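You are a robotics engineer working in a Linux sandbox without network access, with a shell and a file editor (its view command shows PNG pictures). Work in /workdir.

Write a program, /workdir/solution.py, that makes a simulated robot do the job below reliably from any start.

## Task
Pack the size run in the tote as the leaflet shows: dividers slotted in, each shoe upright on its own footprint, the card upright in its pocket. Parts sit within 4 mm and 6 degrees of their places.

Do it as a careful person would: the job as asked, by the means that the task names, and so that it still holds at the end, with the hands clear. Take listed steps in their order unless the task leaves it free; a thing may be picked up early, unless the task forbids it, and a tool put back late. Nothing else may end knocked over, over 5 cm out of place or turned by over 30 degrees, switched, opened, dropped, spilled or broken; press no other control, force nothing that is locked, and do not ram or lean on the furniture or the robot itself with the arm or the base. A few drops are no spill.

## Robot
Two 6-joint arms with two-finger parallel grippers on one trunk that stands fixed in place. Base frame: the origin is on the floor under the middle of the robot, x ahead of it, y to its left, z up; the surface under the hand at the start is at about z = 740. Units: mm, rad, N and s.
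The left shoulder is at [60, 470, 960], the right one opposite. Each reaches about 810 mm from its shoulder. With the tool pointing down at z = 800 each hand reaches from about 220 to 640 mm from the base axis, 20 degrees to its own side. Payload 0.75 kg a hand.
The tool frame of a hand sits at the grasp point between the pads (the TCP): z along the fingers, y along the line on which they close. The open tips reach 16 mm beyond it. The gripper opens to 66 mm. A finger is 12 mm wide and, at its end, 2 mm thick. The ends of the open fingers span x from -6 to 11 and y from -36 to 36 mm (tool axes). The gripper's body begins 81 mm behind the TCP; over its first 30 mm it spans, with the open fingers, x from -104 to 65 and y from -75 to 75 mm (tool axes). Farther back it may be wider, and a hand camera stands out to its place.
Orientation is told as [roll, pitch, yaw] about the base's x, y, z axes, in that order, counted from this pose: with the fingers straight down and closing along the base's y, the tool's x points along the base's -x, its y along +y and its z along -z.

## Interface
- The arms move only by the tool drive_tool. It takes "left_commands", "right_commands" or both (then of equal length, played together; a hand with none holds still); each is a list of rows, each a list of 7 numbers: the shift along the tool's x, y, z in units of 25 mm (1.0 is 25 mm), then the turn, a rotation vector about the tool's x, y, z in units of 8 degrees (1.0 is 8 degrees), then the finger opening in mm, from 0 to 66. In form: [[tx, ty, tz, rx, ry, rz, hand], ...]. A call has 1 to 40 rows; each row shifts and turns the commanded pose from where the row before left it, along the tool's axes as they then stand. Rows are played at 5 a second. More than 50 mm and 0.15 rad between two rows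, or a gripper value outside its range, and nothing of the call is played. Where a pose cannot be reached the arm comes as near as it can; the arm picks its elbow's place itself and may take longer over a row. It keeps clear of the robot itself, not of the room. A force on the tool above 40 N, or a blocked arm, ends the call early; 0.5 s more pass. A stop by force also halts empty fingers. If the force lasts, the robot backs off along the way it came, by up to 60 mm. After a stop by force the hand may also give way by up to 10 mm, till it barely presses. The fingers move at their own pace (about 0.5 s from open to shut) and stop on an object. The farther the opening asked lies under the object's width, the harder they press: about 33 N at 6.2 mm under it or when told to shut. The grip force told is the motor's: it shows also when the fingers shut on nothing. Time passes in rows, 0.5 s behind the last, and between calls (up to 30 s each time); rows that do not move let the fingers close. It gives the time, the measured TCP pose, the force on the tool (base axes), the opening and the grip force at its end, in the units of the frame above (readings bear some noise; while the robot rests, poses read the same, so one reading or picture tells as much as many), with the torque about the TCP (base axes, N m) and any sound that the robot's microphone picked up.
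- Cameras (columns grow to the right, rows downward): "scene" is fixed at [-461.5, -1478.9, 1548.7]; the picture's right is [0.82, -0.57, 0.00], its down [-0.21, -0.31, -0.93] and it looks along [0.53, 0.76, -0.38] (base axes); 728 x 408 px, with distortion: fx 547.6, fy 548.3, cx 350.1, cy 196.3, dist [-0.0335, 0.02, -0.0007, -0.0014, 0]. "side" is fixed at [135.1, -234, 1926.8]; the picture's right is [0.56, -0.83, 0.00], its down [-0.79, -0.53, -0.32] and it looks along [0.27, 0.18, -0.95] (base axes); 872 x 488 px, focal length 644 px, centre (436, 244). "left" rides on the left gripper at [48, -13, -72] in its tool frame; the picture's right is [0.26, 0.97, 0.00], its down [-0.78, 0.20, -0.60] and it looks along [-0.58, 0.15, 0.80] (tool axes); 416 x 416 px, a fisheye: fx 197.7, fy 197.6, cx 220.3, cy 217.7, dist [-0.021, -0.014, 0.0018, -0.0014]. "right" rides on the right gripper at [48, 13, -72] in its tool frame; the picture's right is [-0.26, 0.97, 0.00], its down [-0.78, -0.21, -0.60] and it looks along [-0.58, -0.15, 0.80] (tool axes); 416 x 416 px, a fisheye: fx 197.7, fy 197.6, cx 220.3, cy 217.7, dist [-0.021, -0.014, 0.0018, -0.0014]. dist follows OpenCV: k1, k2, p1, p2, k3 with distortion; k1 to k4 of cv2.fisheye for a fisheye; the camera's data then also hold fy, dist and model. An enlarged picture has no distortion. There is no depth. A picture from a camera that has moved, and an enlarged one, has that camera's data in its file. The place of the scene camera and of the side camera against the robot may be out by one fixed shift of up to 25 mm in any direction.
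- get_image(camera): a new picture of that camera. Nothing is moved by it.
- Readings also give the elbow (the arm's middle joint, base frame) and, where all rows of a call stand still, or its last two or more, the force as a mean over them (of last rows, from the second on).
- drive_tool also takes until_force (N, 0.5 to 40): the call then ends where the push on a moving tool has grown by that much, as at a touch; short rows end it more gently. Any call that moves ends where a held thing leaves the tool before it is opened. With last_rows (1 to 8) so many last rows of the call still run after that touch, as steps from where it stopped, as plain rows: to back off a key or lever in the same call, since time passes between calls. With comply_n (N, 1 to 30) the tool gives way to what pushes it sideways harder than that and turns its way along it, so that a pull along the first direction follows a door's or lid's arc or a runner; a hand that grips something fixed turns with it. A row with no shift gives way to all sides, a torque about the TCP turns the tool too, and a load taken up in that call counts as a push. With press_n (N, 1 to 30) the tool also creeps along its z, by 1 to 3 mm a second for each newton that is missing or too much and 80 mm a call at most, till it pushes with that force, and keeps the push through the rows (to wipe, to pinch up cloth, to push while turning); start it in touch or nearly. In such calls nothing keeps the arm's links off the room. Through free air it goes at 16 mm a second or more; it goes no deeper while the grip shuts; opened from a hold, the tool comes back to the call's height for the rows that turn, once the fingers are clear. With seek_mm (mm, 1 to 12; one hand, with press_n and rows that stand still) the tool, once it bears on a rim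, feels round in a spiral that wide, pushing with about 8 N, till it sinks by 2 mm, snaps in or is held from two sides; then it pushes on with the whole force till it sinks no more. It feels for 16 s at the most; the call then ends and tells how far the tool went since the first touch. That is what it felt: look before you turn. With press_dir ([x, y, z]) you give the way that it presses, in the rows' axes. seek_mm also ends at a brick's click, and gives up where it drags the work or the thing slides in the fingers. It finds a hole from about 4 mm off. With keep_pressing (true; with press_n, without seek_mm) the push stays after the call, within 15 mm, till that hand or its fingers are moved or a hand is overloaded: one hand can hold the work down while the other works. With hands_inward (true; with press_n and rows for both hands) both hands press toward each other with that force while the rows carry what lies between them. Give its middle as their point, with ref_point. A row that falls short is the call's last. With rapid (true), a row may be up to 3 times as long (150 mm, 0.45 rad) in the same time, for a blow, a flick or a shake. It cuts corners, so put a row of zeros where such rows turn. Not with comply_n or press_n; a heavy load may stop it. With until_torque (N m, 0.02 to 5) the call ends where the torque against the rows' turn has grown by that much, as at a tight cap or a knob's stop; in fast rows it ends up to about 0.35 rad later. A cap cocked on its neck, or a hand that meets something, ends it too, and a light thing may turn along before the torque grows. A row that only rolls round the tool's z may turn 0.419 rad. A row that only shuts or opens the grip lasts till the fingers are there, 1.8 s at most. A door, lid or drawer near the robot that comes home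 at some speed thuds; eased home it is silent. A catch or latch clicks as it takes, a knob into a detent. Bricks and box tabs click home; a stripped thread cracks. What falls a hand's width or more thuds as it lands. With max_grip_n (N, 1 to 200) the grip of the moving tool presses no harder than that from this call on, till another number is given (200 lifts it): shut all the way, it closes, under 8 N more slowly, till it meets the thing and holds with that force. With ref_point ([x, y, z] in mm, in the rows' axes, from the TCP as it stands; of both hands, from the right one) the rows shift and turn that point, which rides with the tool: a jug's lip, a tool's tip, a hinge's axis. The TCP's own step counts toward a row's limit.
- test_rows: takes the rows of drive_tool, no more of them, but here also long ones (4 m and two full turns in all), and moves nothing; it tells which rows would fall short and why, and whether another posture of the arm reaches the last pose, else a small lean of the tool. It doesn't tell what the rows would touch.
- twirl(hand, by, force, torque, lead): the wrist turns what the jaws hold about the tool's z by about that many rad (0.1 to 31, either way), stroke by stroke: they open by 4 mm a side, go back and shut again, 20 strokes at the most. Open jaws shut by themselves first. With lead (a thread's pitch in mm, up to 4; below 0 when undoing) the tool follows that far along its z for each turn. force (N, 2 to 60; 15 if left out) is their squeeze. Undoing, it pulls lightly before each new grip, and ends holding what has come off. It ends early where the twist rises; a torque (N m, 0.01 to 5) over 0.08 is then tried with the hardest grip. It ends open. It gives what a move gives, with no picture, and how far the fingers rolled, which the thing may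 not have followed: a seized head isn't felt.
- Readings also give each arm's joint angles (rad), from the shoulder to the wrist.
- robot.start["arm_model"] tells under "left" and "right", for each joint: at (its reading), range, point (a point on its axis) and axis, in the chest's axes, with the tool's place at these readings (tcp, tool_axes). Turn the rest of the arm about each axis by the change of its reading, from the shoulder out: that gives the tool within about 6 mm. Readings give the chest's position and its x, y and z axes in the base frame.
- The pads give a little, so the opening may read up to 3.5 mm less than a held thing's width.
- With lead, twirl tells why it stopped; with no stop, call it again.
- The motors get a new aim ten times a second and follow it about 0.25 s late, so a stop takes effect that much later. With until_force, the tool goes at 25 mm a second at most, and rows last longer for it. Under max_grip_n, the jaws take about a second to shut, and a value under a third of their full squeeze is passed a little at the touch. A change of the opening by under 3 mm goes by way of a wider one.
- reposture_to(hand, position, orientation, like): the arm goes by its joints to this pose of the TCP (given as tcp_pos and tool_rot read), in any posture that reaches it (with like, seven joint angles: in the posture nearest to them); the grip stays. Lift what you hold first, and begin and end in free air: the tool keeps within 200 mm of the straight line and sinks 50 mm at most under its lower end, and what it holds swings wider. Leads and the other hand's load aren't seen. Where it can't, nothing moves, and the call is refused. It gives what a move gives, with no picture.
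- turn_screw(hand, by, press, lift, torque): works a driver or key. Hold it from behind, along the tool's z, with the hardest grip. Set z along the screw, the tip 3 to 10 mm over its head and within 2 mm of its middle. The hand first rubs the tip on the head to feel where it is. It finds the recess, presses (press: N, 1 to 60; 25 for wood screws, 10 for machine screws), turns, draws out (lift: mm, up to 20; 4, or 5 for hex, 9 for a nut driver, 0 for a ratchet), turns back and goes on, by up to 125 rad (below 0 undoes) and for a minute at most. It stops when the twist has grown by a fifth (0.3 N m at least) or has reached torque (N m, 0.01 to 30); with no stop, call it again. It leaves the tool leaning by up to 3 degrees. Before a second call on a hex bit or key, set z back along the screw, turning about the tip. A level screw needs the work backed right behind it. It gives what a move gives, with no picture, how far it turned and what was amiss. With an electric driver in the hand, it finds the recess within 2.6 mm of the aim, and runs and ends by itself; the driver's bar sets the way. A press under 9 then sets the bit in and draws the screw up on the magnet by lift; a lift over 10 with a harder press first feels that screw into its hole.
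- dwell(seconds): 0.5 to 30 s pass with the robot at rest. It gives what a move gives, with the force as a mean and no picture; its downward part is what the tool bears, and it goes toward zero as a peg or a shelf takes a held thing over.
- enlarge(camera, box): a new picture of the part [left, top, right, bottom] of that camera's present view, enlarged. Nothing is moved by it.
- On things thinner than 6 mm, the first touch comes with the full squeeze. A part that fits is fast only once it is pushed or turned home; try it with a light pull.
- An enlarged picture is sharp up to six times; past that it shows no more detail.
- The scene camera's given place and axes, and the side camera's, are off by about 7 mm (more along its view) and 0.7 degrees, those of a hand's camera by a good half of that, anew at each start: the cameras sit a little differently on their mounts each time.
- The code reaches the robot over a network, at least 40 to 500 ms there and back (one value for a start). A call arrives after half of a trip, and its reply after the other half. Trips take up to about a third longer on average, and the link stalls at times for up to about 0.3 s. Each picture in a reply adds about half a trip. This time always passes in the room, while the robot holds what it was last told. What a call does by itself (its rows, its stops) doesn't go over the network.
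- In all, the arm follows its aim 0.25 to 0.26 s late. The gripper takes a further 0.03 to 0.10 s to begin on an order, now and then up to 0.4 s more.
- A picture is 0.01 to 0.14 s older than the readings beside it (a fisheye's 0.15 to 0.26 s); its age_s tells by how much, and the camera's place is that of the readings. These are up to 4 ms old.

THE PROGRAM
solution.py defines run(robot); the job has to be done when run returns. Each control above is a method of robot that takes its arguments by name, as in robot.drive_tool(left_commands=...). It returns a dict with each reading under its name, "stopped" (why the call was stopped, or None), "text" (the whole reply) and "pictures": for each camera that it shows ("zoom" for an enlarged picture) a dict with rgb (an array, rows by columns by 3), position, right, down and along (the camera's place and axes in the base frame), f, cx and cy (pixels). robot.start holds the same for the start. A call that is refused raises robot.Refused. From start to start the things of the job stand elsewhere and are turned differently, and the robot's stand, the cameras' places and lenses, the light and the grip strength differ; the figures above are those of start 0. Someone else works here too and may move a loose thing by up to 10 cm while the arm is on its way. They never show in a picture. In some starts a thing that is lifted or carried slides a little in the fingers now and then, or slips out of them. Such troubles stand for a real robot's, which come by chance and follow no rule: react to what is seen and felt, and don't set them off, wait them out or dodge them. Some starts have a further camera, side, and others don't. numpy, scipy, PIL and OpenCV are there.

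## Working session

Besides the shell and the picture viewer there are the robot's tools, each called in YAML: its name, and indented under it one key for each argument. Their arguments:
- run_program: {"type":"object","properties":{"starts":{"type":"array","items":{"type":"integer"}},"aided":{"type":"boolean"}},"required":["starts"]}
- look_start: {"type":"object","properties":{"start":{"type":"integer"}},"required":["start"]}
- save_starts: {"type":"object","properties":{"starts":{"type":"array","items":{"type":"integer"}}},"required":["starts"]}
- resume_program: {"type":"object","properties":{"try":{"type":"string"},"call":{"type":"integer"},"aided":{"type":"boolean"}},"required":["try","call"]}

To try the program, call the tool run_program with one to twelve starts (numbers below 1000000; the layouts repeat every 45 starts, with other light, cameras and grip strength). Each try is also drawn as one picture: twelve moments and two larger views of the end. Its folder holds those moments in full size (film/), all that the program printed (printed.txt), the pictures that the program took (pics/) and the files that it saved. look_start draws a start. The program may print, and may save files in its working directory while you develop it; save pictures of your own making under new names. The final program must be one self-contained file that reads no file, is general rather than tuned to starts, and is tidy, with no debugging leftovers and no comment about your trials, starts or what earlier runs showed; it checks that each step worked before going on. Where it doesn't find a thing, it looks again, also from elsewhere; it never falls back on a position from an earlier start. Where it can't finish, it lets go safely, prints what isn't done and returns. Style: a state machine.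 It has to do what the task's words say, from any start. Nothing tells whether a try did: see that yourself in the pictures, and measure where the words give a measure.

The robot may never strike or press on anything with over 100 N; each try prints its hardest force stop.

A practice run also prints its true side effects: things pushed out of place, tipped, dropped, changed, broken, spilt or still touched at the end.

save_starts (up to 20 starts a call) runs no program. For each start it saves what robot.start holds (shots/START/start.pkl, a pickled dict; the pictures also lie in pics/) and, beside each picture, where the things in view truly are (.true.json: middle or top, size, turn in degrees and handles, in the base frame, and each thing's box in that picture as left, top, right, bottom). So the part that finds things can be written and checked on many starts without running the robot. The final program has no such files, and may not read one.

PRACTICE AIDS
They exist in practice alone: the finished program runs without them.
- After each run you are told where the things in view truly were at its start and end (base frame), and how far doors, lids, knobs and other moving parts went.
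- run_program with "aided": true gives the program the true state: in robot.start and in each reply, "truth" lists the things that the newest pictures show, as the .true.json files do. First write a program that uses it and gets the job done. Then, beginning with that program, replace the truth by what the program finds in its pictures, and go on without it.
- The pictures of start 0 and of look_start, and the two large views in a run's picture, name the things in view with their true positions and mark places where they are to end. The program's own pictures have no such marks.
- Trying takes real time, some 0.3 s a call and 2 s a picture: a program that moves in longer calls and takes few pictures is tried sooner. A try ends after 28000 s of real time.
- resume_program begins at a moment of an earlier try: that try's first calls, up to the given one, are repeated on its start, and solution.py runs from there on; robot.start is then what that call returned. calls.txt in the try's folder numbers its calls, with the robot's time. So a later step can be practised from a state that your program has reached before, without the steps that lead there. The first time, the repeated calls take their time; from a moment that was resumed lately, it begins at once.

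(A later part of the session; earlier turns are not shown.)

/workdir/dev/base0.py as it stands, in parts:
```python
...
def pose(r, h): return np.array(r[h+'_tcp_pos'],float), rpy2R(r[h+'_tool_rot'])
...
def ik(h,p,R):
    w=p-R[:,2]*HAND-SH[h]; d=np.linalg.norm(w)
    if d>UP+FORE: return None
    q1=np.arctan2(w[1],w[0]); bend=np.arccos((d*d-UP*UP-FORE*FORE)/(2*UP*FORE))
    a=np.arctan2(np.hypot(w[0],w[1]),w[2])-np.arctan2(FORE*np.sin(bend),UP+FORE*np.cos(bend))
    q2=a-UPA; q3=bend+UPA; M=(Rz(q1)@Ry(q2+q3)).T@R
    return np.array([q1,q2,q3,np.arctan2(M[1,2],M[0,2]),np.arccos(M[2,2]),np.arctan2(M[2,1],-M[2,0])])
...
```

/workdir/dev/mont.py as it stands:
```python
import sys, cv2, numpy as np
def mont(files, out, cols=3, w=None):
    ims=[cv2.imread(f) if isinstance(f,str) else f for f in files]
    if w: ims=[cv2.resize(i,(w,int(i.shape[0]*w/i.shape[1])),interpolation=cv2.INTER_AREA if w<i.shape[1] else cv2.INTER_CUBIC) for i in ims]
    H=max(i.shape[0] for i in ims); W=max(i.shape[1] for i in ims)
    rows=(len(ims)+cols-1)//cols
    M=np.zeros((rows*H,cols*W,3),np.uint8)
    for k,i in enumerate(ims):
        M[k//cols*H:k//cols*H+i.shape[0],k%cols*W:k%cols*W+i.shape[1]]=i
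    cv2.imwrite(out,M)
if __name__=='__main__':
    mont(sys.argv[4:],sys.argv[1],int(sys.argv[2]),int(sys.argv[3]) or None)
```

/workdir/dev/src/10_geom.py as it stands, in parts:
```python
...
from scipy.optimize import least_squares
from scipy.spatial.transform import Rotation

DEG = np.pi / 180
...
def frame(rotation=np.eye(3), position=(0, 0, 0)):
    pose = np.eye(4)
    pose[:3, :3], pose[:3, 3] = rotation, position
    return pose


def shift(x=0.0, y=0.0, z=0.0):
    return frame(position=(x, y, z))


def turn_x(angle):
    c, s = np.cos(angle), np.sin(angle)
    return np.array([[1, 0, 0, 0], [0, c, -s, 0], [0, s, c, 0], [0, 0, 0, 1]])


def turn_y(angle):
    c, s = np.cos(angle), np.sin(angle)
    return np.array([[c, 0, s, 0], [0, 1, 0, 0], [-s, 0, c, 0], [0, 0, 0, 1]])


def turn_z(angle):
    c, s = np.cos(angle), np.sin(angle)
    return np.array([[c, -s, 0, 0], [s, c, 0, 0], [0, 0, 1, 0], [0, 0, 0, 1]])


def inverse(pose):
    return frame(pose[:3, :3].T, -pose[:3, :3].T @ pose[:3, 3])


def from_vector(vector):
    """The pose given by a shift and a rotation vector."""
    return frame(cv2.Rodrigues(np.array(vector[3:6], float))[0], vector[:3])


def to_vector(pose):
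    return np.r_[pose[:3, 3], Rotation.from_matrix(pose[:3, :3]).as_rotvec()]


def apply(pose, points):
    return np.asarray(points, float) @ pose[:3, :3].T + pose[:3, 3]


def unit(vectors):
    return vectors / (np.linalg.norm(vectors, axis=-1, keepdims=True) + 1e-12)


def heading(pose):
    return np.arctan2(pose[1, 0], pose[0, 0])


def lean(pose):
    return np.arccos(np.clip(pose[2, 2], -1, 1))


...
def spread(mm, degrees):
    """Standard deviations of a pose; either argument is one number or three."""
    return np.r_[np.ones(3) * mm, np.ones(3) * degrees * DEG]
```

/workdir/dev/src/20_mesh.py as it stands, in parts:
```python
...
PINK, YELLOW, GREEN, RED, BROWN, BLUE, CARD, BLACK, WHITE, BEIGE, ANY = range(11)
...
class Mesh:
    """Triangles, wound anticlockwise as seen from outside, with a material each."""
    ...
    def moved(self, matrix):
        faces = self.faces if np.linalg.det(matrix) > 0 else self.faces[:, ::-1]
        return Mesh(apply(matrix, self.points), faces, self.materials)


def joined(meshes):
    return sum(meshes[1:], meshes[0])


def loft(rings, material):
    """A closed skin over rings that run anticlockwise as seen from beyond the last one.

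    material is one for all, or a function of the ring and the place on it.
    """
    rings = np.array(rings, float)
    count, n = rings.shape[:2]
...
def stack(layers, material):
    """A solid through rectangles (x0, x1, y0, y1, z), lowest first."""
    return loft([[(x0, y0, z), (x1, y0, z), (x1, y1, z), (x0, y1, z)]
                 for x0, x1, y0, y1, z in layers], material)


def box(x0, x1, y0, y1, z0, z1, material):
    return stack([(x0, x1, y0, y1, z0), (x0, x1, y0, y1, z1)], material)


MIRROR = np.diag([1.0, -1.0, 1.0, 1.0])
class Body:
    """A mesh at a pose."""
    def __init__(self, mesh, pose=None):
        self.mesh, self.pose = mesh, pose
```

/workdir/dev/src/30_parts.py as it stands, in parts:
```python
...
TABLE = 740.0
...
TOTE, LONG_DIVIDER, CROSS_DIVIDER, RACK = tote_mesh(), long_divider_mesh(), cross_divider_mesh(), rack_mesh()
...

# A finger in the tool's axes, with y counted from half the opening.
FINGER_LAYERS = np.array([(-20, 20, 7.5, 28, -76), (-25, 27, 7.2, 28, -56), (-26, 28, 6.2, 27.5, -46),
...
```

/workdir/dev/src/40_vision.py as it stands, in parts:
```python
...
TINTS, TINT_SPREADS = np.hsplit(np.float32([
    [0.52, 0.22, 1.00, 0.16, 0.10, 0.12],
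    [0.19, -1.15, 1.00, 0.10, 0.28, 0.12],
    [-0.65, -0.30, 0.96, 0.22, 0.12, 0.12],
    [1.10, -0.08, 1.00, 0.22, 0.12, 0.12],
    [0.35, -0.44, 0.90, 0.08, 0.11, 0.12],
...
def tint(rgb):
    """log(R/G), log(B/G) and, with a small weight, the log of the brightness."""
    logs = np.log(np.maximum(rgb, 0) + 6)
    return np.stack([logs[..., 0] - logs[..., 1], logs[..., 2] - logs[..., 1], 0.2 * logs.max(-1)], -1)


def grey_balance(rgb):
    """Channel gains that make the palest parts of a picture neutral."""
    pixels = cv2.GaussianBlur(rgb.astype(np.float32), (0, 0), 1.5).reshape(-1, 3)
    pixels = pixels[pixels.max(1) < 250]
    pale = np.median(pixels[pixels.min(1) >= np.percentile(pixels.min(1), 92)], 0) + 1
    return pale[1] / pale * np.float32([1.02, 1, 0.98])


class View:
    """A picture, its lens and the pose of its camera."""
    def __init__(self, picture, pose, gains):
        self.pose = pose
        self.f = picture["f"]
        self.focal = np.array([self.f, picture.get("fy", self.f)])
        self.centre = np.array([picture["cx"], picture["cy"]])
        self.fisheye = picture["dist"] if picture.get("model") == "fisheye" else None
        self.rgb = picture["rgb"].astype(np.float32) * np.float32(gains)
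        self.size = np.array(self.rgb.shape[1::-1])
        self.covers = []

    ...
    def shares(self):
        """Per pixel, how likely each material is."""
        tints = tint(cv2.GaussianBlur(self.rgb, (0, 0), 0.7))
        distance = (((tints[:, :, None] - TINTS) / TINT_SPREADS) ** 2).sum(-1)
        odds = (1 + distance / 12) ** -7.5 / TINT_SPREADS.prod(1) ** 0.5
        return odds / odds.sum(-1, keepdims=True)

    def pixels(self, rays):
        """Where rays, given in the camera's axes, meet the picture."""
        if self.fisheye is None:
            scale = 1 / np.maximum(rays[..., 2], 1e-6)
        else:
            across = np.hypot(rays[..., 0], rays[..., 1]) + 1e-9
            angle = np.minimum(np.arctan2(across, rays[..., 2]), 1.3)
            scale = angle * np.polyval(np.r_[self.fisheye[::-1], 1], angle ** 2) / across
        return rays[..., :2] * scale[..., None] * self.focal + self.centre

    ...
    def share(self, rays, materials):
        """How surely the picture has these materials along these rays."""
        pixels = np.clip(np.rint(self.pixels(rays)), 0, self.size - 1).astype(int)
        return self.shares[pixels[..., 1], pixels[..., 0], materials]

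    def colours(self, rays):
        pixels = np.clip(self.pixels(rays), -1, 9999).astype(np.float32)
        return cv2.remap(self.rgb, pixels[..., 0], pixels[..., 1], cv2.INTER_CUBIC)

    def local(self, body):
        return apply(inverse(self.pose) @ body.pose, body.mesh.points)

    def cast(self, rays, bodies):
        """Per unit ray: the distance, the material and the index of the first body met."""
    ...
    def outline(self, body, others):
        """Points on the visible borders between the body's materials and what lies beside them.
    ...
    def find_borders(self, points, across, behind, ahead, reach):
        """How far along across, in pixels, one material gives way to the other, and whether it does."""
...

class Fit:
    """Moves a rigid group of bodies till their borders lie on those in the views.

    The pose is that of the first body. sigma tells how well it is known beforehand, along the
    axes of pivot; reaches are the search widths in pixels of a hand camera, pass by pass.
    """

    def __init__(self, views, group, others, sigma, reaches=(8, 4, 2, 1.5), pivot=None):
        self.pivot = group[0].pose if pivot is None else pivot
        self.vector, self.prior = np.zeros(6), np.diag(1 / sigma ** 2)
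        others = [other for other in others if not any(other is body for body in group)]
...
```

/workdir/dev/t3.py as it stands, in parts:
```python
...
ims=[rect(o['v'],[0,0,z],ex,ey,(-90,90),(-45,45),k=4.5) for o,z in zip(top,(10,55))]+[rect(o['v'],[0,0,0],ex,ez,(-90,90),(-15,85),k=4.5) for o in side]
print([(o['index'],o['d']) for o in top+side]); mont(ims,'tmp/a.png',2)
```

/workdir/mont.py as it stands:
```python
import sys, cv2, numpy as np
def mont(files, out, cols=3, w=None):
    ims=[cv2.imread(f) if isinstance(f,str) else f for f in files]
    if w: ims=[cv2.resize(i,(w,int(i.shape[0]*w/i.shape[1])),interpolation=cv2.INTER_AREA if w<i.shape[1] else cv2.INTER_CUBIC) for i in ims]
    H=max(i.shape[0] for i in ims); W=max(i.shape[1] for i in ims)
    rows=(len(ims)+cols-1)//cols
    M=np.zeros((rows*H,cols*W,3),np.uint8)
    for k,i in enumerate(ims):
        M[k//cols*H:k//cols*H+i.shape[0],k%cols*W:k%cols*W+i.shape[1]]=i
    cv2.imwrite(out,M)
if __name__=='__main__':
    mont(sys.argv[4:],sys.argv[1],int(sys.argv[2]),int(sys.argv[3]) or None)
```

```bash
cd /workdir && grep -v '^left_\|^right_\|^chest' runs/009_start11/printed.txt | cut -c1-260 | head -24; cat > dev/t4.py <<'E'
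import sys; sys.path.insert(0,'dev')
from base0 import *
import matplotlib; matplotlib.use('Agg'); import matplotlib.pyplot as plt
out,Z=pickle.load(open('runs/009_start11/data.pkl','rb'))
fig,ax=plt.subplots(6,2,figsize=(14,12))
for c,h in enumerate(('left','right')):
    Q=np.degrees([ik(h,*pose(o['r'],h)) for o in out]); A=np.degrees([o['aim'][h] for o in out]); n=len(Q)//2
    for j in range(6):
        z=np.r_[np.full(n,A[0,j]),np.full(n,A[n,j])]
        ax[j,c].plot(A[:,j]-z,'.-');ax[j,c].plot(Q[:,j]-z,'.-'); ax[j,c].grid()
plt.tight_layout();plt.savefig('tmp/a.png',dpi=80)
E
python3 dev/t4.py
```

```text
t: 118.9
left joints allow a turn about the tool's z of: [3.491, -2.443]
right joints allow a turn about the tool's z of: [2.443, -3.491]
shut t 135.3 [395.5 341.8 790. ] [0.46 1.49 0.06] F [4.0, -2.4, -3.9] gap 0.0 26.5 q [0.365, 0.384, 0.0, 2.039, 0.002, 0.747, 0.365] None
up 50 t 136.5 [393.2 342.5 837.4] [0.69 2.01 0.  ] F [-0.1, 0.0, -4.5] gap 0.0 25.8 q [0.365, 0.271, 0.0, 2.014, 0.002, 0.897, 0.363] None
down 50 t 137.7 [399.4 340.3 799.5] [0.06 0.52 0.  ] F [1.3, -0.9, 2.8] gap 0.0 25.8 q [0.365, 0.361, 0.0, 2.035, 0.002, 0.754, 0.363] None
up 50 t 138.9 [392.1 343.  836.9] [0.69 2.01 0.  ] F [0.5, 0.3, -3.9] gap 0.0 25.7 q [0.365, 0.269, 0.0, 2.019, 0.002, 0.894, 0.363] None
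down 50 t 140.1 [398.3 340.4 799.1] [0.11 0.52 0.  ] F [1.0, -0.6, 2.4] gap 0.0 25.5 q [0.365, 0.36, 0.0, 2.04, 0.002, 0.752, 0.363] None
touch t 143.1 [399.4 340.5 755.2] [0.   0.4  0.06] F [-0.6, -0.1, 5.9] gap 0.0 25.5 q [0.363, 0.476, 0.0, 2.046, 0.003, 0.628, 0.361] stopped in row 11 (left hand): the force on the tool changed by as much as was asked; the commanded pose now lies on the row's
t: 143.1
left joints allow a turn about the tool's z of: [3.316, -2.618]
stopped in row 11 (left hand): the force on the tool changed by as much as was asked; the commanded pose now lies on the row's line, as far along as the tool got
dwell t 145.0 [399.3 340.5 755.3] [0.   0.4  0.06] F [0.8, -0.3, 3.0] gap 0.0 26.6 q [0.363, 0.476, 0.0, 2.046, 0.005, 0.628, 0.36] None
zero t 146.2 [399.3 340.5 755.3] [0.   0.4  0.06] F [0.8, -0.9, 2.2] gap 0.0 25.8 q [0.363, 0.476, 0.0, 2.046, 0.005, 0.628, 0.36] None
up 100 t 147.8 [395.8 341.5 847.2] [0.29 1.38 0.  ] F [1.0, -0.6, -4.4] gap 0.0 25.3 q [0.363, 0.25, 0.0, 2.004, 0.005, 0.915, 0.36] None
down 50 t 149.0 [402.  339.2 810.3] [-0.29 -0.11  0.  ] F [1.3, -0.7, 2.7] gap 0.0 25.9 q [0.363, 0.335, 0.0, 2.028, 0.005, 0.775, 0.36] None
down 5 t 150.0 [402.2 339.  804.6] [-0.29 -0.23  0.  ] F [1.9, -1.3, 1.9] gap 0.0 26.4 q [0.363, 0.349, 0.0, 2.032, 0.005, 0.757, 0.36] None
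down 5 t 151.0 [402.2 339.2 800. ] [-0.29 -0.11  0.11] F [0.8, 0.1, 2.9] gap 0.0 25.9 q [0.363, 0.361, 0.0, 2.032, 0.005, 0.745, 0.36] None
down 5 t 152.1 [402.8 339.  795.1] [-0.29 -0.23  0.11] F [1.1, -1.2, 3.0] gap 0.0 26.0 q [0.363, 0.374, 0.0, 2.033, 0.005, 0.73, 0.36] None
down 5 t 153.1 [402.7 339.1 789.7] [-0.29 -0.23  0.11] F [0.5, 0.2, 2.9] gap 0.0 26.1 q [0.363, 0.387, 0.0, 2.035, 0.005, 0.716, 0.36] None
down 5 t 154.1 [402.6 339.  785.1] [-0.29 -0.23  0.11] F [2.1, -0.4, 3.3] gap 0.0 25.9 q [0.363, 0.4, 0.0, 2.037, 0.005, 0.702, 0.36] None
down 5 t 155.1 [402.9 339.  779.4] [-0.29 -0.23  0.11] F [0.9, -0.7, 2.9] gap 0.0 25.6 q [0.363, 0.414, 0.0, 2.037, 0.005, 0.686, 0.36] None
down 5 t 156.2 [403.2 338.9 774.9] [-0.29 -0.23  0.11] F [1.5, -0.3, 3.0] gap 0.0 25.7 q [0.363, 0.428, 0.0, 2.037, 0.005, 0.674, 0.36] None
down 5 t 157.2 [403.1 338.8 769.1] [-0.29 -0.23  0.11] F [0.7, -0.3, 2.1] gap 0.0 25.7 q [0.363, 0.443, 0.0, 2.039, 0.005, 0.658, 0.36] NoneTraceback (most recent call last):
  File "/workdir/dev/t4.py", line 3, in <module>
    import matplotlib; matplotlib.use('Agg'); import matplotlib.pyplot as plt
    ^^^^^^^^^^^^^^^^^
ModuleNotFoundError: No module named 'matplotlib'
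```

```bash
cd /workdir && cat > dev/t4.py <<'E'
import sys; sys.path.insert(0,'dev')
from base0 import *
out,Z=pickle.load(open('runs/009_start11/data.pkl','rb'))
im=np.full((6*170,1300,3),255,np.uint8); w=[.15,.7,.4,.25,.25,.25]
for c,h in enumerate(('left','right')):
    Q=np.degrees([ik(h,*pose(o['r'],h)) for o in out]); A=np.degrees([o['aim'][h] for o in out]); n=len(Q)//2
    for j in range(6):
        z=np.r_[np.full(n,A[0,j]),np.full(n,A[n,j])]
        for Y,col in ((A,(255,0,0)),(Q,(0,0,255))):
            P=np.c_[c*650+np.arange(2*n)*6.8,j*170+60-(Y[:,j]-z)/w[j]*18].astype(np.int32); cv2.polylines(im,[P],False,col,1,cv2.LINE_AA)
cv2.imwrite('tmp/a.png',im)
from dbg import View,unit
for h,b,f,z in Z:
    vf=View(f,np.eye(4),[1,1,1]); H,W=z['rgb'].shape[:2]; u,v=np.meshgrid(np.arange(W),np.arange(H))
    rays=np.stack([(u-z['cx'])/z['f'],(v-z['cy'])/z['f'],np.ones_like(u)],-1)
    a=vf.colours(rays).mean(2); bb=cv2.GaussianBlur(z['rgb'].astype(np.float32).mean(2),(0,0),z['f']/200*.8)
    M=np.eye(2,3,dtype=np.float32); cc,M=cv2.findTransformECC(a,bb,M,cv2.MOTION_AFFINE,(3,100,1e-6),None,5)
    print(h,b,(H,W),z['f'],z['cx'],z['cy'],round(cc,3),M@[W/2,H/2,1]-[W/2,H/2],(M[:,:2]-np.eye(2)).ravel()*1000,np.abs(z['along']-f['along']).max())
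E
python3 dev/t4.py
```

```text
left [60, 60, 360, 360] (416, 416) 97.0 207.8 207.8 0.64 [-0.38 -0.92] [5.07 8.25 3.69 5.71] 0.0
left [120, 100, 280, 260] (416, 416) 405.2 268.9 316.8 0.995 [1.05 1.09] [-1.56 -0.21 -0.19 -0.34] 0.0
left [170, 120, 250, 200] (416, 416) 888.0 261.4 495.6 0.989 [2.94 2.78] [ 1.46 -1.21 -0.29  2.38] 0.0
left [200, 150, 240, 190] (416, 416) 1551.9 210.4 596.3 0.988 [4.64 4.87] [-1.26  0.89 -2.75  2.01] 0.0
left [100, 150, 300, 230] (416, 416) 348.1 259.5 268.3 0.995 [0.77 0.92] [-1.9   0.05 -0.28 -1.55] 9.999999999998899e-05
right [60, 60, 360, 360] (416, 416) 97.0 207.8 207.8 0.717 [-0.21 -0.2 ] [-2.01  7.15  2.06  1.97] 0.00019999999999997797
right [120, 100, 280, 260] (416, 416) 405.2 268.9 316.8 0.992 [0.92 0.86] [-0.65 -0.27 -0.92  0.44] 0.000300000000000078
right [170, 120, 250, 200] (416, 416) 888.0 261.4 495.6 0.985 [1.82 1.75] [ 5.68  1.65 -1.49  1.01] 0.000500000000000056
right [200, 150, 240, 190] (416, 416) 1551.9 210.4 596.3 0.979 [3.78 2.12] [-1.23  0.27  1.85  0.59] 0.0007000000000000339
right [100, 150, 300, 230] (416, 416) 348.1 259.5 268.3 0.99 [0.56 0.32] [-1.65  0.35 -1.38  0.65] 0.0008000000000000229
```

View /workdir/tmp/a.png

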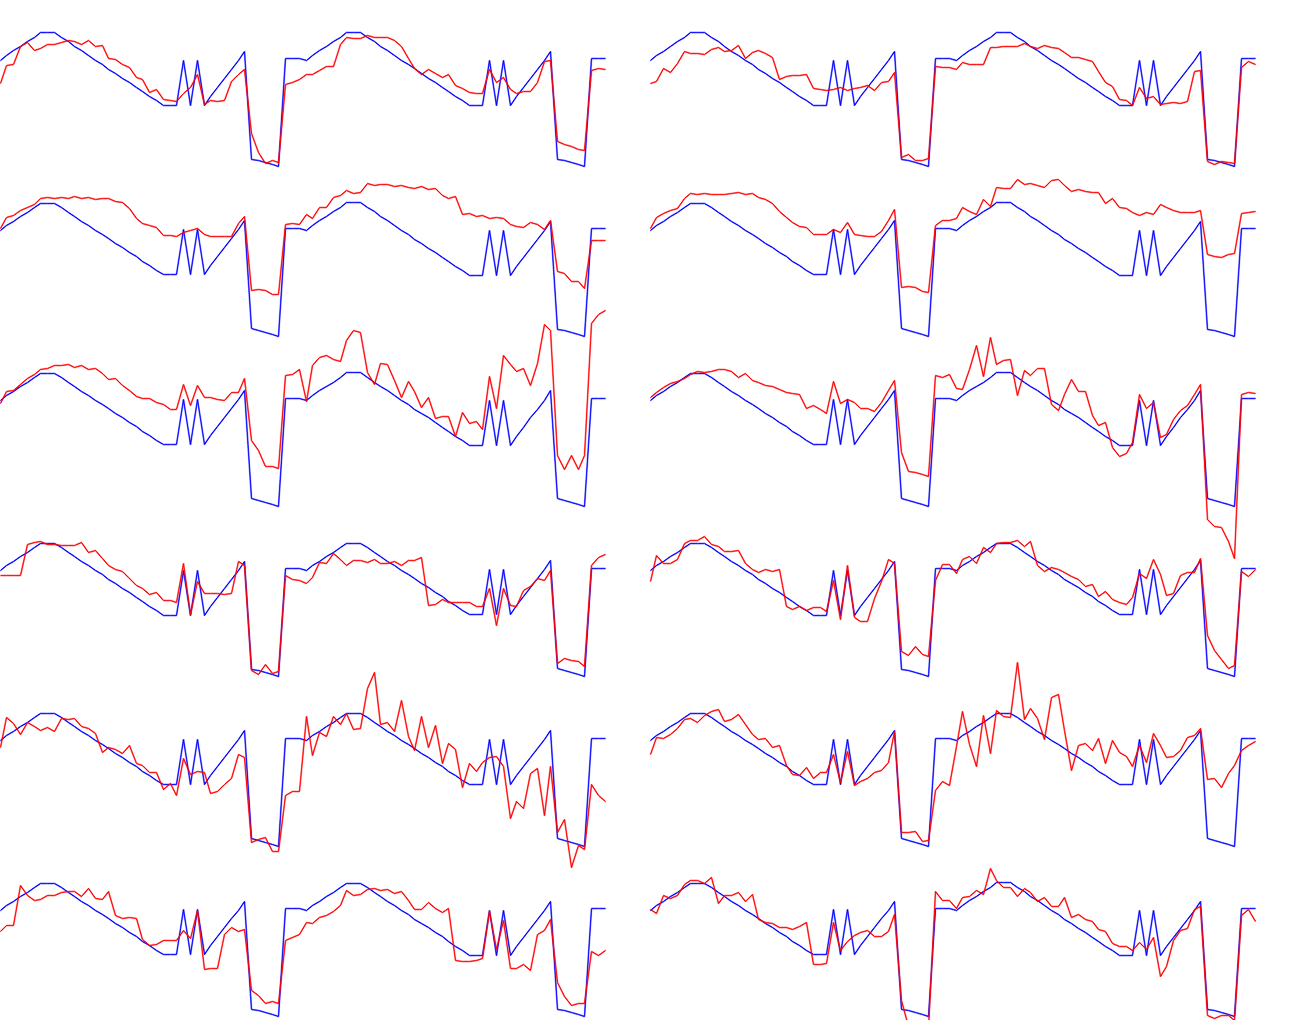

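```bash
cd /workdir
python3 - <<'E'
import re
p='dev/src/40_vision.py'; s=open(p).read()
s=s.replace('self.centre = np.array([picture["cx"], picture["cy"]])','self.centre = np.array([picture["cx"], picture["cy"]]) - 0.5')
s+='''def likeness(view, group, others, offsets):
    """How well the colours in the view suit the group when it is shifted by each of the offsets."""
    corners = np.vstack([view.local(body) for body in group])
    middle = unit(unit(corners).mean(0))
    axes = np.linalg.svd(unit(corners) - np.outer(unit(corners) @ middle, middle), full_matrices=False)[2][:2]
    angles = np.arctan2(corners @ axes.T, (corners @ middle)[:, None])
    margin = 0.12 * np.ptp(angles, axis=0).max()
    spans = np.tan(np.clip(np.linspace(angles.min(0) - margin, angles.max(0) + margin, 22), -1.3, 1.3))
    rays = unit(middle + np.array(list(itertools.product(*spans.T))) @ axes)
    depth, material, owner = view.cast(rays, group + others)
    own = (owner >= 0) & (owner < len(group))
    if not own.any():
        return np.zeros(len(offsets))
    main = material[own].min()
    beside = ~own & (material != main)
    keep = own | beside
    points = (rays * np.where(own, depth, np.median(depth[own]))[:, None])[keep]
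    points = (points + (offsets @ view.pose[:3, :3])[:, None]).astype(np.float32)
    shares = view.share(points, np.where(own, material, main)[keep])
    return shares @ np.where(own, 1, -1)[keep] / own.sum()


def moved(group, pose):
    """Copies of the bodies, moved together so that the first has this pose."""
    return [Body(body.mesh, pose @ inverse(group[0].pose) @ body.pose) for body in group]


def search(views, group, others, poses, width, count=3, steps=11):
    """Slides the group about each of the poses, by up to width, and returns the likeliest places."""
    line = np.linspace(-width, width, steps)
    offsets = np.array(list(itertools.product(line, line, [0])))
    results = []
    for pose in poses:
        scores = sum(likeness(view, moved(group, pose), others, offsets) for view in views)
        results.append((scores.max(), shift(*offsets[scores.argmax()]) @ pose))
    return [pose for _, pose in sorted(results, key=lambda result: -result[0])[:count]]


'''
s=s.replace('''        pixels = np.clip(np.rint(self.pixels(rays)), 0, self.size - 1).astype(int)
        return self.shares[pixels[..., 1], pixels[..., 0], materials]''','''        pixels = np.clip(np.rint(self.pixels(rays)) + 1, 0, self.size + 1).astype(int)
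        return self.shares[pixels[..., 1], pixels[..., 0], materials]''')
s=s.replace('''"""Per pixel, how likely each material is."""''','''"""Per pixel, how likely each material is, in a frame of zeros."""''')
s=s.replace("return odds / odds.sum(-1, keepdims=True)","return np.pad(odds / odds.sum(-1, keepdims=True), ((1, 1), (1, 1), (0, 0)))")
s=s.replace("scale = angle * np.polyval(np.r_[self.fisheye[::-1], 1], angle ** 2) / across","scale = angle * np.polyval(np.r_[self.fisheye[::-1], 1].astype(angle.dtype), angle ** 2) / across")
open(p,'w').write(s)
E
cat > dev/src/50_arm.py <<'E'
# ---------------------------------------------------------------- an arm

UPPER_ARM, UPPER_BEND, FOREARM, WRIST = 305.85, 0.1959, 300.0, 199.8
REACH = 597.0                               # of the wrist from the shoulder, short of a straight elbow
JOINT_LIMITS = np.array([(-2.9, -1.7, 0.3, -2.9, 0.25, -2.95), (2.9, 1.15, 2.95, 2.9, 2.1, 2.95)])
SLACK = np.array([0.08, 0.6, 0.32, 0.14, 0.14, 0.14]) * DEG     # by which friction holds a joint back
OPEN = 66.0


def links(joints):
    """The poses of the elbow, the wrist and the tool, from the shoulder."""
    elbow = turn_z(joints[0]) @ turn_y(joints[1] + UPPER_BEND) @ shift(z=UPPER_ARM) @ turn_y(joints[2] - UPPER_BEND)
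    wrist = elbow @ shift(z=FOREARM) @ turn_z(joints[3]) @ turn_y(joints[4])
    return elbow, wrist, wrist @ turn_z(joints[5]) @ shift(z=WRIST)


def joints_for(tool):
    """The joint angles that bring the tool nearest to this pose from the shoulder, and what it lacks."""
    wrist = tool[:3, 3] - WRIST * tool[:3, 2]
    distance = np.linalg.norm(wrist)
    bend = np.arccos((np.clip(distance, 50, REACH) ** 2 - UPPER_ARM ** 2 - FOREARM ** 2) / (2 * UPPER_ARM * FOREARM))
    waist = np.arctan2(wrist[1], wrist[0])
    upper = np.arccos(wrist[2] / distance) - np.arctan2(FOREARM * np.sin(bend), UPPER_ARM + FOREARM * np.cos(bend))
    rest = (turn_z(waist) @ turn_y(upper + bend)).T @ tool
    return np.array([waist, upper - UPPER_BEND, bend + UPPER_BEND, np.arctan2(rest[1, 2], rest[0, 2]),
                     lean(rest), np.arctan2(rest[2, 1], -rest[2, 0])]), distance - REACH


def camera_pose(picture):
    axes = np.array([picture["right"], picture["down"], picture["along"]]).T
    return frame(Rotation.from_matrix(axes).as_matrix(), picture["position"])


class Arm:
    """One arm with its camera. Its joints and poses are the true ones, as far as it is calibrated."""

    # How far the shoulder, the joints' zeros and the camera's mount may be from where they are told.
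    DOUBT = np.r_[spread((60, 60, 20), (1, 1, 10)), np.full(6, 3 * DEG), spread(6, 0.7)]

    def __init__(self, robot, side, floor):
        self.robot, self.side, self.sign = robot, side, 1 if side == "left" else -1
        self.told_shoulder = shift(60, 470 * self.sign, 960)
        self.rough_shoulder = floor @ self.told_shoulder
        self.errors, self.sightings = np.zeros(18), []
        self.note(robot.start)
        self.aim, self.slack, self.opening = self.readings, np.zeros(6), OPEN
        picture = robot.start["pictures"][side]
        self.told_mount = inverse(self.told_shoulder @ links(self.readings)[2]) @ camera_pose(picture)
        self.lens = View(picture, np.eye(4), 1)
        self.gains = None
        self.load = self.hold = None

    # where it is

    def note(self, reply):
        turned = [self.sign * -1, 1, 1, self.sign * -1, 1, self.sign * -1]
        self.readings = np.array(reply[self.side + "_joint angles"])[[0, 1, 3, 4, 5, 6]] * turned
        self.gap, self.force = reply[self.side + "_finger_gap"], np.array(reply[self.side + "_ft_force"])

    @property
    def shoulder(self):
        return self.rough_shoulder @ from_vector(self.errors[:6])

    @property
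    def joints(self):
        return self.readings + self.errors[6:12]

    @property
    def mount(self):
        return self.told_mount @ from_vector(self.errors[12:])

    @property
    def tool(self):
        return self.shoulder @ links(self.joints)[2]

    def nearest(self, tool):
        return joints_for(inverse(self.shoulder) @ tool)[0]

    def allows(self, joints):
        readings = joints - self.errors[6:12]
        return ((readings > JOINT_LIMITS[0]) & (readings < JOINT_LIMITS[1])).all()

    def reaches(self, tool):
        joints, lack = joints_for(inverse(self.shoulder) @ tool)
        return lack < 0 and self.allows(joints)

    def calibrate(self):
        """Fits the errors to the sightings of the tote; returns by how many sigmas each is missed."""
        def misses(errors):
            shoulder, mount = self.rough_shoulder @ from_vector(errors[:6]), self.told_mount @ from_vector(errors[12:])
            return np.concatenate([
                weight @ to_vector(inverse(camera) @ shoulder @ links(readings + errors[6:12])[2] @ mount)
                for readings, camera, weight in self.sightings] + [errors / self.DOUBT])

        result = least_squares(misses, self.errors, x_scale=self.DOUBT, max_nfev=4)
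        self.errors = result.x
        return np.linalg.norm(result.fun[:-18].reshape(-1, 6), axis=1)

    # moving

    def follow(self, path, opening=None, pace=40, rest=0, **options):
        """Goes through these joint angles, by pace mm a row at most. Returns why it stopped, or None."""
        self.opening = self.opening if opening is None else opening
        aims, slacks, joints = [self.aim], [self.slack], self.joints
        for goal in path:
            slack = np.clip(slacks[-1] + 2 * (goal - joints), -SLACK, SLACK)
            change = goal - joints + slack - slacks[-1]
            count = int(max(np.abs(change[:3]) @ (650, 650, 400) / pace, np.abs(change).sum() / 0.14)) + 1
            aims += list(np.linspace(aims[-1], aims[-1] + change, count + 1)[1:])
            slacks += [slack] * count
            joints = goal
        aims, slacks = aims + aims[-1:] * rest, slacks + slacks[-1:] * rest
        poses = [links(aim)[2] for aim in aims]
        rows = [np.r_[to_vector(inverse(a) @ b) / spread(25, 8), self.opening].tolist()
                for a, b in zip(poses, poses[1:])]
        for first in range(0, len(rows), 40):
            reply = self.robot.drive_tool(**{self.side + "_commands": rows[first:first + 40]}, **options)
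            self.note(reply)
            last = min(first + 40, len(rows))
            self.aim, self.slack = aims[last], slacks[last]
            if reply["stopped"] or "the commanded pose" in reply["text"]:
                self.aim = self.readings
                return reply["stopped"] or "fell short"
        return None

    def slide(self, tool, **options):
        """Goes to the pose in a straight line."""
        start = self.tool
        step = to_vector(inverse(start) @ tool)
        count = int(np.linalg.norm(step / spread(12, 6))) + 1
        return self.follow([self.nearest(start @ from_vector(step * part))
                            for part in np.arange(1, count + 1) / count], **options)

    # looking

    def look(self, points=None):
        """A view from the hand's camera, enlarged to these points if that gains anything."""
        pose = self.tool @ self.mount
        region = None
        if points is not None:
            pixels = self.lens.pixels(apply(inverse(pose), points))
            middle, half = (pixels.min(0) + pixels.max(0)) / 2, np.ptp(pixels, axis=0).max() / 2 + 6
            if np.linalg.norm(np.abs(middle - self.lens.centre) + half) < 0.95 * self.lens.f:
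                region = np.r_[middle - half, middle + half].round().tolist()
        if region:
            picture = self.robot.enlarge(camera=self.side, box=region)["pictures"]["zoom"]
        else:
            picture = self.robot.get_image(camera=self.side)["pictures"][self.side]
        return View(picture, pose, grey_balance(picture["rgb"]) if self.gains is None else self.gains)


E
cat > dev/t5.py <<'E'
from dbg import *
# tote search on saved survey + start pictures
import json
ims=[]
for s in range(20):
  st=pickle.load(open(f'shots/{s}/start.pkl','rb'))
  for h in ('left','right'):
    p=st['pictures'][h]; print(s,h,st[h+'_tcp_pos'])
E
python3 dev/t5.py | head -20
```

```text
0 left [379.9, 340.7, 1091.3]
0 right [341.5, -86.8, 1027.1]
1 left [410.8, 360.8, 1082.1]
1 right [393.1, -608.3, 953.2]
2 left [339.0, 244.1, 1092.2]
2 right [330.5, -121.8, 1046.5]
3 left [318.7, 271.1, 1091.6]
3 right [351.4, -13.6, 960.6]
4 left [348.8, 229.0, 1058.7]
4 right [287.7, -14.7, 1042.6]
5 left [448.6, 349.5, 1015.1]
5 right [351.2, -22.4, 960.1]
6 left [356.0, 320.0, 994.2]
6 right [282.1, -57.6, 1052.5]
7 left [363.2, 206.6, 1048.4]
7 right [346.1, -66.7, 1021.1]
8 left [356.3, 218.6, 1034.8]
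8 right [286.9, -31.8, 1035.5]
9 left [343.0, 239.7, 1080.1]
9 right [279.0, -70.7, 1075.6]
```

```bash
cd /workdir && python3 - <<'E'
p='dev/src/50_arm.py'; s=open(p).read()
a=s.index('def joints_for(tool):'); b=s.index('def camera_pose')
s=s[:a]+'''def joints_for(tools):
    """The joint angles that bring the tool nearest to poses from the shoulder, and what reach it lacks."""
    x, y, z = np.moveaxis(tools[..., :3, 3] - WRIST * tools[..., :3, 2], -1, 0)
    distance = np.sqrt(x * x + y * y + z * z)
    bend = np.arccos((np.clip(distance, 50, REACH) ** 2 - UPPER_ARM ** 2 - FOREARM ** 2) / (2 * UPPER_ARM * FOREARM))
    waist = np.arctan2(y, x)
    upper = np.arccos(z / distance) - np.arctan2(FOREARM * np.sin(bend), UPPER_ARM + FOREARM * np.cos(bend))
    c, s, cf, sf = (f(angle)[..., None] for angle in (waist, upper + bend) for f in (np.cos, np.sin))
    x, y, z = np.moveaxis(tools[..., :3, :3], -2, 0)
    x, y = c * x + s * y, c * y - s * x
    x, z = cf * x - sf * z, sf * x + cf * z
    joints = [waist, upper - UPPER_BEND, bend + UPPER_BEND, np.arctan2(y[..., 2], x[..., 2]),
              np.arccos(np.clip(z[..., 2], -1, 1)), np.arctan2(z[..., 1], -z[..., 0])]
    return np.stack(joints, -1), distance - REACH


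'''+s[b:]
s=s.replace('''        return ((readings > JOINT_LIMITS[0]) & (readings < JOINT_LIMITS[1])).all()

    def reaches(self, tool):
        joints, lack = joints_for(inverse(self.shoulder) @ tool)
        return lack < 0 and self.allows(joints)
''','''        return ((readings > JOINT_LIMITS[0]) & (readings < JOINT_LIMITS[1])).all(-1)

    def reaches(self, tools, spare=0.0):
        joints, lack = joints_for(inverse(self.shoulder) @ tools)
        return (lack < -spare) & self.allows(joints)

    def limbs(self, joints=None, gap=None):
        """The arm as bodies, the two fingers first."""
        joints, gap = self.joints if joints is None else joints, self.gap if gap is None else gap
        shoulder = self.shoulder
        elbow, _, tool = (shoulder @ pose for pose in links(joints))
        return [Body(FINGER, tool @ shift(y=gap / 2)), Body(OTHER_FINGER, tool @ shift(y=-gap / 2)),
                Body(PALM, tool), Body(FOREARM_MESH, elbow),
                Body(UPPER_ARM_MESH, shoulder @ turn_z(joints[0]) @ turn_y(joints[1]))]
''')
open(p,'w').write(s)
p='dev/src/30_parts.py'; s=open(p).read()
s=s[:s.index("# A finger in")]+'''# The hand in the tool's axes; a finger's y is counted from half the opening.
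FINGER = stack([(-20, 20, 7.5, 28, -76), (-25, 27, 7.2, 28, -56), (-26, 28, 6.2, 27.5, -46),
                (-20.7, 18.5, 4.7, 23.5, -32), (-2, 8.5, 0, 1.5, 16)], BLACK)
OTHER_FINGER = FINGER.moved(MIRROR)
PALM = joined([box(-19, 20, -78, 78, -96, -72, BLACK), box(-40, 20, -30, 30, -225, -96, BLACK),
               box(20, 69, -28, 28, -125, -67, BLACK), box(-116, -36, -28, 28, -138, -93, BLACK)])
FOREARM_MESH = box(-28, 28, -32, 32, -25, 320, BLACK)
UPPER_ARM_MESH = box(-25, 70, -45, 45, 0, 325, BLACK)


'''
open(p,'w').write(s)
p='dev/src/20_mesh.py'; s=open(p).read()
s=s.replace('''        return Mesh(apply(matrix, self.points), faces, self.materials)
''','''        return Mesh(apply(matrix, self.points), faces, self.materials)

    @functools.lru_cache(maxsize=None)
    def cloud(self, spacing):
        """Points all over the surface, about this far apart."""
        points = [self.points]
        for a, b, c in self.points[self.faces]:
            count = int(1.5 * np.linalg.norm([b - a, c - a, c - b], axis=1).max() / spacing) + 1
            u, v = np.array(np.triu_indices(count + 1))[:, :, None] / count
            points.append(a + u * (b - a) + (1 - v) * (c - a))
        points = np.vstack(points)
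        return points[np.unique(np.floor(points / spacing) @ (1, 1e3, 1e6), return_index=True)[1]]
''')
s=s.replace('''        self.mesh, self.pose = mesh, pose
''','''        self.mesh, self.pose = mesh, pose

    @property
    def points(self):
        return apply(self.pose, self.mesh.points)


def cloud(bodies, spacing):
    return np.vstack([apply(body.pose, body.mesh.cloud(spacing)) for body in bodies])
''')
open(p,'w').write(s)
E
cat > dev/src/60_bench.py <<'E'
# ---------------------------------------------------------------- the bench: room to move, and looking

DOWN = np.diag([-1.0, 1.0, -1.0, 1.0])      # the tool, pointing down and closing along y
UP = np.array([0.0, 0.0, 1.0])
CRUISE = 88.0                               # over all that stands on the table
LEAFLET = box(245, 480, -280, 170, 0, 280, ANY)
BACK_WALL = box(430, 600, -1000, 1000, 0, 900, ANY)
TRUNK = box(-300, 125, -1250, 310, -220, -120, ANY)     # from the left shoulder
SIGHT = unit(np.array([0.0, -0.3, 1.0]))    # the middle of what the fingers leave free of a picture
ATTITUDES = np.array([turn_z(yaw * DEG) @ turn_y(pitch * DEG) @ turn_x(roll * DEG) @ DOWN
                      for yaw in range(0, 360, 15) for pitch in (-40, -25, -10, 5, 20) for roll in (-25, 0, 25)])


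class Trouble(Exception):
    """A step did not work."""


class Relief:
    """The height of the bodies over each spot of the table, widened by a margin."""

    PITCH, CORNER = 2.0, np.array([-700.0, -1000.0])

    def __init__(self, bodies, margin):
        self.heights = np.zeros((1000, 650), np.float32)
        triangles = np.vstack([body.points[body.mesh.faces] for body in bodies])
        triangles = triangles[np.argsort(triangles[:, :, 2].max(1))]
        for corners, top in zip(self.cells(triangles), triangles[:, :, 2].max(1)):
            cv2.fillConvexPoly(self.heights, corners, float(top))
        width = 2 * round(margin / self.PITCH) + 1
        self.heights = cv2.dilate(self.heights, cv2.getStructuringElement(cv2.MORPH_ELLIPSE, (width, width)))

    def cells(self, points):
        return np.rint((points[..., :2] - self.CORNER) / self.PITCH).astype(np.int32)

    def under(self, points):
        cells = np.clip(self.cells(points), 0, (649, 999))
        return self.heights[cells[..., 1], cells[..., 0]]

    def clearance(self, points):
        return (points[..., 2] - self.under(points)).min(-1)


class Bench:
    """The arms and the things, in the frame of the tote as it was first seen; the table is at z = 0."""

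    def __init__(self, robot):
        self.robot = robot
        self.arms = [Arm(robot, side, shift(-470, 0, -TABLE)) for side in ("left", "right")]
        self.tote = Body(TOTE, np.eye(4))
        self.things = [self.tote]

    def other(self, arm):
        return self.arms[arm is self.arms[0]]

    def standing(self, *but):
        """The things whose place is known and that no hand holds."""
        but = but + tuple(arm.load for arm in self.arms)
        return [thing for thing in self.things if thing.pose is not None and thing not in but]

    def surroundings(self):
        return [Body(LEAFLET, np.eye(4)), Body(BACK_WALL, np.eye(4)), Body(TRUNK, self.arms[0].shoulder)]

    def airspace(self, arm):
        """A test of whether the arm and its load are well clear of everything at given joint angles."""
        relief, other = Relief(self.standing() + self.surroundings(), 10), self.other(arm)
        neighbour = cKDTree(cloud(other.limbs() + other.carried(), 15))

        def free(joints):
            points = cloud(arm.limbs(joints, OPEN)[:4] + arm.carried(joints), 15)
            return (arm.allows(joints) and points[:, 2].min() > CRUISE - 6 and relief.clearance(points) > 5
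                    and neighbour.query(points, distance_upper_bound=30)[0].min() > 30)
        return free

    def route(self, arm, goal, free):
        """Joint angles that lead through free air to the goal, or None."""
        def leg(a, b):
            return all(free(joints) for joints in np.linspace(a, b, int(np.abs(b - a).sum() / 0.12) + 3)[1:-1])

        start = arm.joints
        if leg(start, goal):
            return [goal]
        for rise, fold in itertools.product((0.12, 0.3, 0.55), (0, 0.3, 0.6)):
            tuck = np.array([0, -rise - 0.6 * fold, fold, 0, rise - 0.4 * fold, 0])
            for via in ([(start + goal) / 2 + tuck], [start + tuck, goal + tuck]):
                path = [start] + via + [goal]
                if all(map(free, via)) and all(map(leg, path, path[1:])):
                    return path[1:]
        return None

    def travel(self, arm, goals, opening=None):
        """Takes the arm to the first of these joint angles to which the way is free; returns its index."""
        free, tries = self.airspace(arm), 0
        for index, goal in enumerate(goals):
            if tries < 8 and free(goal):
                path, tries = self.route(arm, goal, free), tries + 1
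                if path:
                    if arm.follow(path, opening, pace=25 if arm.load else 45, rest=2):
                        raise Trouble(f"the {arm.side} arm was stopped on its way")
                    return index
        raise Trouble(f"the {arm.side} arm finds no free way")

    def park(self, arm):
        self.travel(arm, [np.array([waist * arm.sign, -0.5, 2.0, 0, 1.6, 0]) for waist in (0.4, 0.1, 0.8)])

    def viewpoints(self, arm, target, distances):
        """Joint angles from which the arm's camera sees the target, and the directions to the camera."""
        tools = np.repeat(ATTITUDES, len(distances), 0)
        cameras = tools @ arm.mount
        directions = -cameras[:, :3, :3] @ SIGHT
        tools[:, :3, 3] = target + directions * np.tile(distances, len(ATTITUDES))[:, None] - cameras[:, :3, 3]
        good = arm.reaches(tools) & (tools[:, 2, 3] > CRUISE + 25)
        return arm.nearest(tools[good]), directions[good]

    def face(self, arm, target, direction, distances):
        """Moves the arm so that it looks at the target, as nearly from this direction as it can."""
        joints, directions = self.viewpoints(arm, target, distances)
        cost = np.linalg.norm(directions - unit(direction), axis=1) + 0.04 * np.abs(joints - arm.joints).sum(1)
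        self.travel(arm, joints[np.argsort(cost)])

    def look(self, arm, points=None):
        view = arm.look(points)
        view.covers = arm.limbs()[:2] + self.other(arm).limbs()
        return view

    # calibration

    def sight_tote(self, arm, width, turns):
        """Finds the tote within width of where it is expected, and learns from that about the arm."""
        view = self.look(arm)
        poses = search([view], [self.tote], [], [turn_z(turn * DEG) for turn in turns], width, 2, 2 * width // 16 + 1)
        fits = [Fit([view], [Body(TOTE, pose)], [], spread(20, 5), (14, 9, 5, 3, 2, 1.5)) for pose in poses]
        fit = max(fits, key=lambda fit: fit.quality)
        LOG('sight', arm.side, round(fit.quality, 2), fit.matched, to_vector(fit.pose) / spread(1, 1), view=view, bodies=[Body(TOTE, fit.pose)])
        if fit.quality < 0.5 or fit.matched < 100:
            return False
        if not arm.sightings:
            arm.rough_shoulder = inverse(shift(*fit.pose[:2, 3]) @ turn_z(heading(fit.pose))) @ arm.rough_shoulder
        view.pose = inverse(fit.pose) @ view.pose
        fit = Fit([view], [self.tote], [], spread(20, 5), (1.5,), view.pose)
        doubt = np.linalg.inv(fit.information + fit.prior) + np.diag(spread(0.4, 0.08) ** 2)
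        arm.sightings.append((arm.readings, inverse(fit.motion) @ view.pose, np.linalg.cholesky(np.linalg.inv(doubt)).T))
        arm.balances.append(view.floor_balance(self.tote))
        LOG('  misses', arm.calibrate(), arm.errors / np.r_[spread(1, 1), [DEG] * 6, spread(1, 1)], arm.balances[-1])
        return True

    def calibrate(self, arm):
        """Looks at the tote in very different postures and fits the arm's errors to what it sees."""
        self.park(self.other(arm))
        for x, y in ((0, 0), (-60, 100), (-60, -100), (60, 0)):
            self.face(arm, np.array([x, y, 0]), np.array([-0.4, 0.4 * arm.sign, 1]), [430])
            if self.sight_tote(arm, 240, range(-24, 25, 8)):
                break
        else:
            raise Trouble("the tote is not to be found")
        joints, directions = self.viewpoints(arm, np.array([-20, 20 * arm.sign, 0]), [250, 350])
        joints = joints[directions[:, 2] > 0.72]
        for _ in range(16):
            if len(arm.sightings) == 10:
                return
            seen = np.array([sighting[0] for sighting in arm.sightings] + [arm.readings])
            novelty = np.linalg.norm((joints[:, None] - seen) * (3, 2, 2, 1.5, 1.5, 0.7), axis=2).min(1)
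            self.travel(arm, joints[np.argsort(-novelty)])
            self.sight_tote(arm, *((64, (-6, 0, 6)) if len(arm.sightings) < 4 else (0, (0,))))
        raise Trouble(f"the {arm.side} camera does not see the tote well enough")


E
python3 - <<'E'
p='/workdir/dev/src/50_arm.py'; s=open(p).read()
s=s.replace("        self.gains = None\n","        self.balances = []\n")
s=s.replace("grey_balance(picture[\"rgb\"]) if self.gains is None else self.gains)","np.median(self.balances, 0) if self.balances else grey_balance(picture[\"rgb\"]))")
s=s.replace('''    def calibrate(self):''','''    def carried(self, joints=None):
        """What the hand holds, as a list of bodies."""
        tool = self.shoulder @ links(self.joints if joints is None else joints)[2]
        return [Body(self.load.mesh, tool @ self.hold)] if self.load else []

    def calibrate(self):''')
open(p,'w').write(s)
p='/workdir/dev/src/40_vision.py'; s=open(p).read()
s=s.replace("        self.pose = pose\n        self.f =","        self.pose, self.gains = pose, gains\n        self.f =")
s=s.replace('''

class Fit:''','''
    def floor_balance(self, tote):
        """The channel gains that give the tote's floor its proper tint beside the footprints."""
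        points, across, behind, ahead = self.outline(tote, [])
        found = self.find_borders(points, across, behind, ahead, 3)[1] & (behind <= RED)
        seen = np.median(tint(self.colours((unit(points) + across * 4 / self.f)[None]))[0, found], 0)
        red, blue, _ = np.exp(1.06 * (TINTS[BLUE] - seen))
        return self.gains * np.array([red, 1, blue])


class Fit:''')
open(p,'w').write(s)
p='/workdir/dev/src/10_geom.py'; s=open(p).read()
s=s.replace("from scipy.spatial.transform","from scipy.spatial import cKDTree\nfrom scipy.spatial.transform")
open(p,'w').write(s)
E
cat > dev/log.py <<'E'


# ---- development logging (not part of the final program)
import pickle, time, os, sys, traceback
np.set_printoptions(precision=2, suppress=True, linewidth=220)
_T0=time.time(); _N=[0]; _ST={'t':0,'calls':0,'truth':None}
_VI=View.__init__
def _vi(self,picture,pose,gains):
    _VI(self,picture,pose,gains); self.picture=picture; self.truth=_ST['truth']
View.__init__=_vi
def _meshname(m):
    for k,v in globals().items():
        if v is m: return k
    for i,v in enumerate(globals().get('SHOES',[])):
        if v is m: return f'SHOES[{i}]'
def _pk(bs): return [(_meshname(b.mesh),np.array(b.pose)) for b in bs]
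def LOG(*a,view=None,views=(),bodies=(),others=()):
    tag=''
    views=[view] if view is not None else list(views)
    if views:
        os.makedirs('v',exist_ok=True); tag=f'[v{_N[0]}]'
        pickle.dump(dict(text=' '.join(map(str,a)),views=[dict(picture=v.picture,pose=v.pose,gains=v.gains,covers=_pk(v.covers),truth=v.truth) for v in views],bodies=_pk(bodies),others=_pk(others)),open(f'v/{_N[0]}.pkl','wb')); _N[0]+=1
    with open('log.txt','a') as f: print(f"{_ST['calls']} {_ST['t']:.0f}s",*a,tag,file=f)
class _Spy:
    def __init__(s,r): s.r=r; s.start=r.start; s.Refused=r.Refused; _ST['truth']=r.start.get('truth')
    def __getattr__(s,n):
        def f(**k):
            t=time.time(); r=getattr(s.r,n)(**k); _ST['calls']+=1; _ST['t']=r.get('t',_ST['t']); _ST['truth']=r.get('truth'); _ST['sim']=_ST.get('sim',0)+time.time()-t
            extra=[l for l in r['text'].split('\n') if l and not l.startswith(('t:','left_','right_','chest','left joints','right joints','stops so far'))]
            if n not in('get_image','enlarge') and extra: LOG('   !',' | '.join(extra)[:260])
            return r
        return f
_run=run
def run(robot):
    try: _run(_Spy(robot))
    finally: LOG('END real',round(time.time()-_T0),'sim',round(_ST.get('sim',0)),'cpu',round(time.process_time()))
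E
cat > dev/build.sh <<'E'
#!/bin/bash
# build.sh [extra.py] : development build with logging;  build.sh final : without LOG lines
cd /workdir
if [ "$1" = final ]; then cat dev/src/*.py | grep -v '^ *LOG(' | sed -e :a -e '/^\n*$/{$d;N;ba' -e '}' > solution.py
else cat dev/src/*.py $1 dev/log.py > solution.py; fi
python3 -m py_compile solution.py && wc -l solution.py
E
chmod +x dev/build.sh
cat > dev/x1.py <<'E'
def run(robot):
    b=Bench(robot)
    for arm in b.arms:
        b.calibrate(arm)
        for x,y in ([(0,290),(0,480),(-120,330)] if arm.sign>0 else [(-60,-290),(80,-290),(80,-480),(-60,-480)]):
            for d in ([-.4,0,1],[-.2,.6*arm.sign,1]):
                b.face(arm,np.array([x,y,30]),np.array(d),[300])
                LOG('survey',arm.side,view=b.look(arm))
        T=[t for t in robot.start['truth']]
        tote=[t for t in T if 'tote' in t['name']][0]; o=np.array(tote['middle'],float)+[3.5,0,0]; o[2]=740
        for t in T:
            p=np.array(t['middle'])-o
            if p[1]*arm.sign>100 and (t['name'].endswith('shoe') or t['name'].endswith('card')):
                for az in (None,30,150,270):
                    a=((az or 0)+p[1])*DEG
                    b.face(arm,p,np.array([0,0,1.]) if az is None else np.array([np.cos(a),np.sin(a),.8]),[200,240,300])
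                    LOG('item',t['name'],p,view=b.look(arm,p+60*np.array(list(itertools.product((-1,1),(-1,1),(-.5,.5))))))
E
python3 -c "
import json;d=json.load(open('/workdir/shots/0/pics/000_side.true.json'));print(d if isinstance(d,dict) and 0 else str(d)[:700])"; ls shots/0/pics; dev/build.sh dev/x1.py
```

```text
{'time_s': 0.0, 'things': [{'name': 'brown divider', 'centre': [550.0, 161.0, 776.0], 'size': [341.0, 3.0, 60.0], 'yaw': -1.0, 'tilt': 0, 'foot_top_z': [746.0, 806.0], 'box': [333, 97, 440, 241]}, {'name': 'brown divider', 'centre': [551.0, 197.0, 776.0], 'size': [341.0, 3.0, 60.0], 'yaw': -1.0, 'tilt': 0, 'foot_top_z': [746.0, 806.0], 'box': [318, 88, 426, 231]}, {'name': 'brown divider', 'centre': [551.0, 233.0, 776.0], 'size': [341.0, 3.0, 60.0], 'yaw': -1.0, 'tilt': 0, 'foot_top_z': [746.0, 806.0], 'box': [302, 79, 411, 221]}, {'name': 'white divider', 'centre': [552.0, 269.0, 776.0], 'size': [319.0, 3.0, 60.0], 'yaw': -1.0, 'tilt': 0, 'foot_top_z': [746.0, 806.0], 'box': [291, 75, 394, 
000_left.json
000_left.png
000_left.true.json
000_right.json
000_right.png
000_right.true.json
000_scene.json
000_scene.png
000_scene.true.json
000_side.json
000_side.png
000_side.true.json
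915 solution.py
```

```bash
cd /workdir && sed -i "s/\['middle'\]/['centre']/g" dev/x1.py && dev/build.sh dev/x1.py
```

```text
915 solution.py
```

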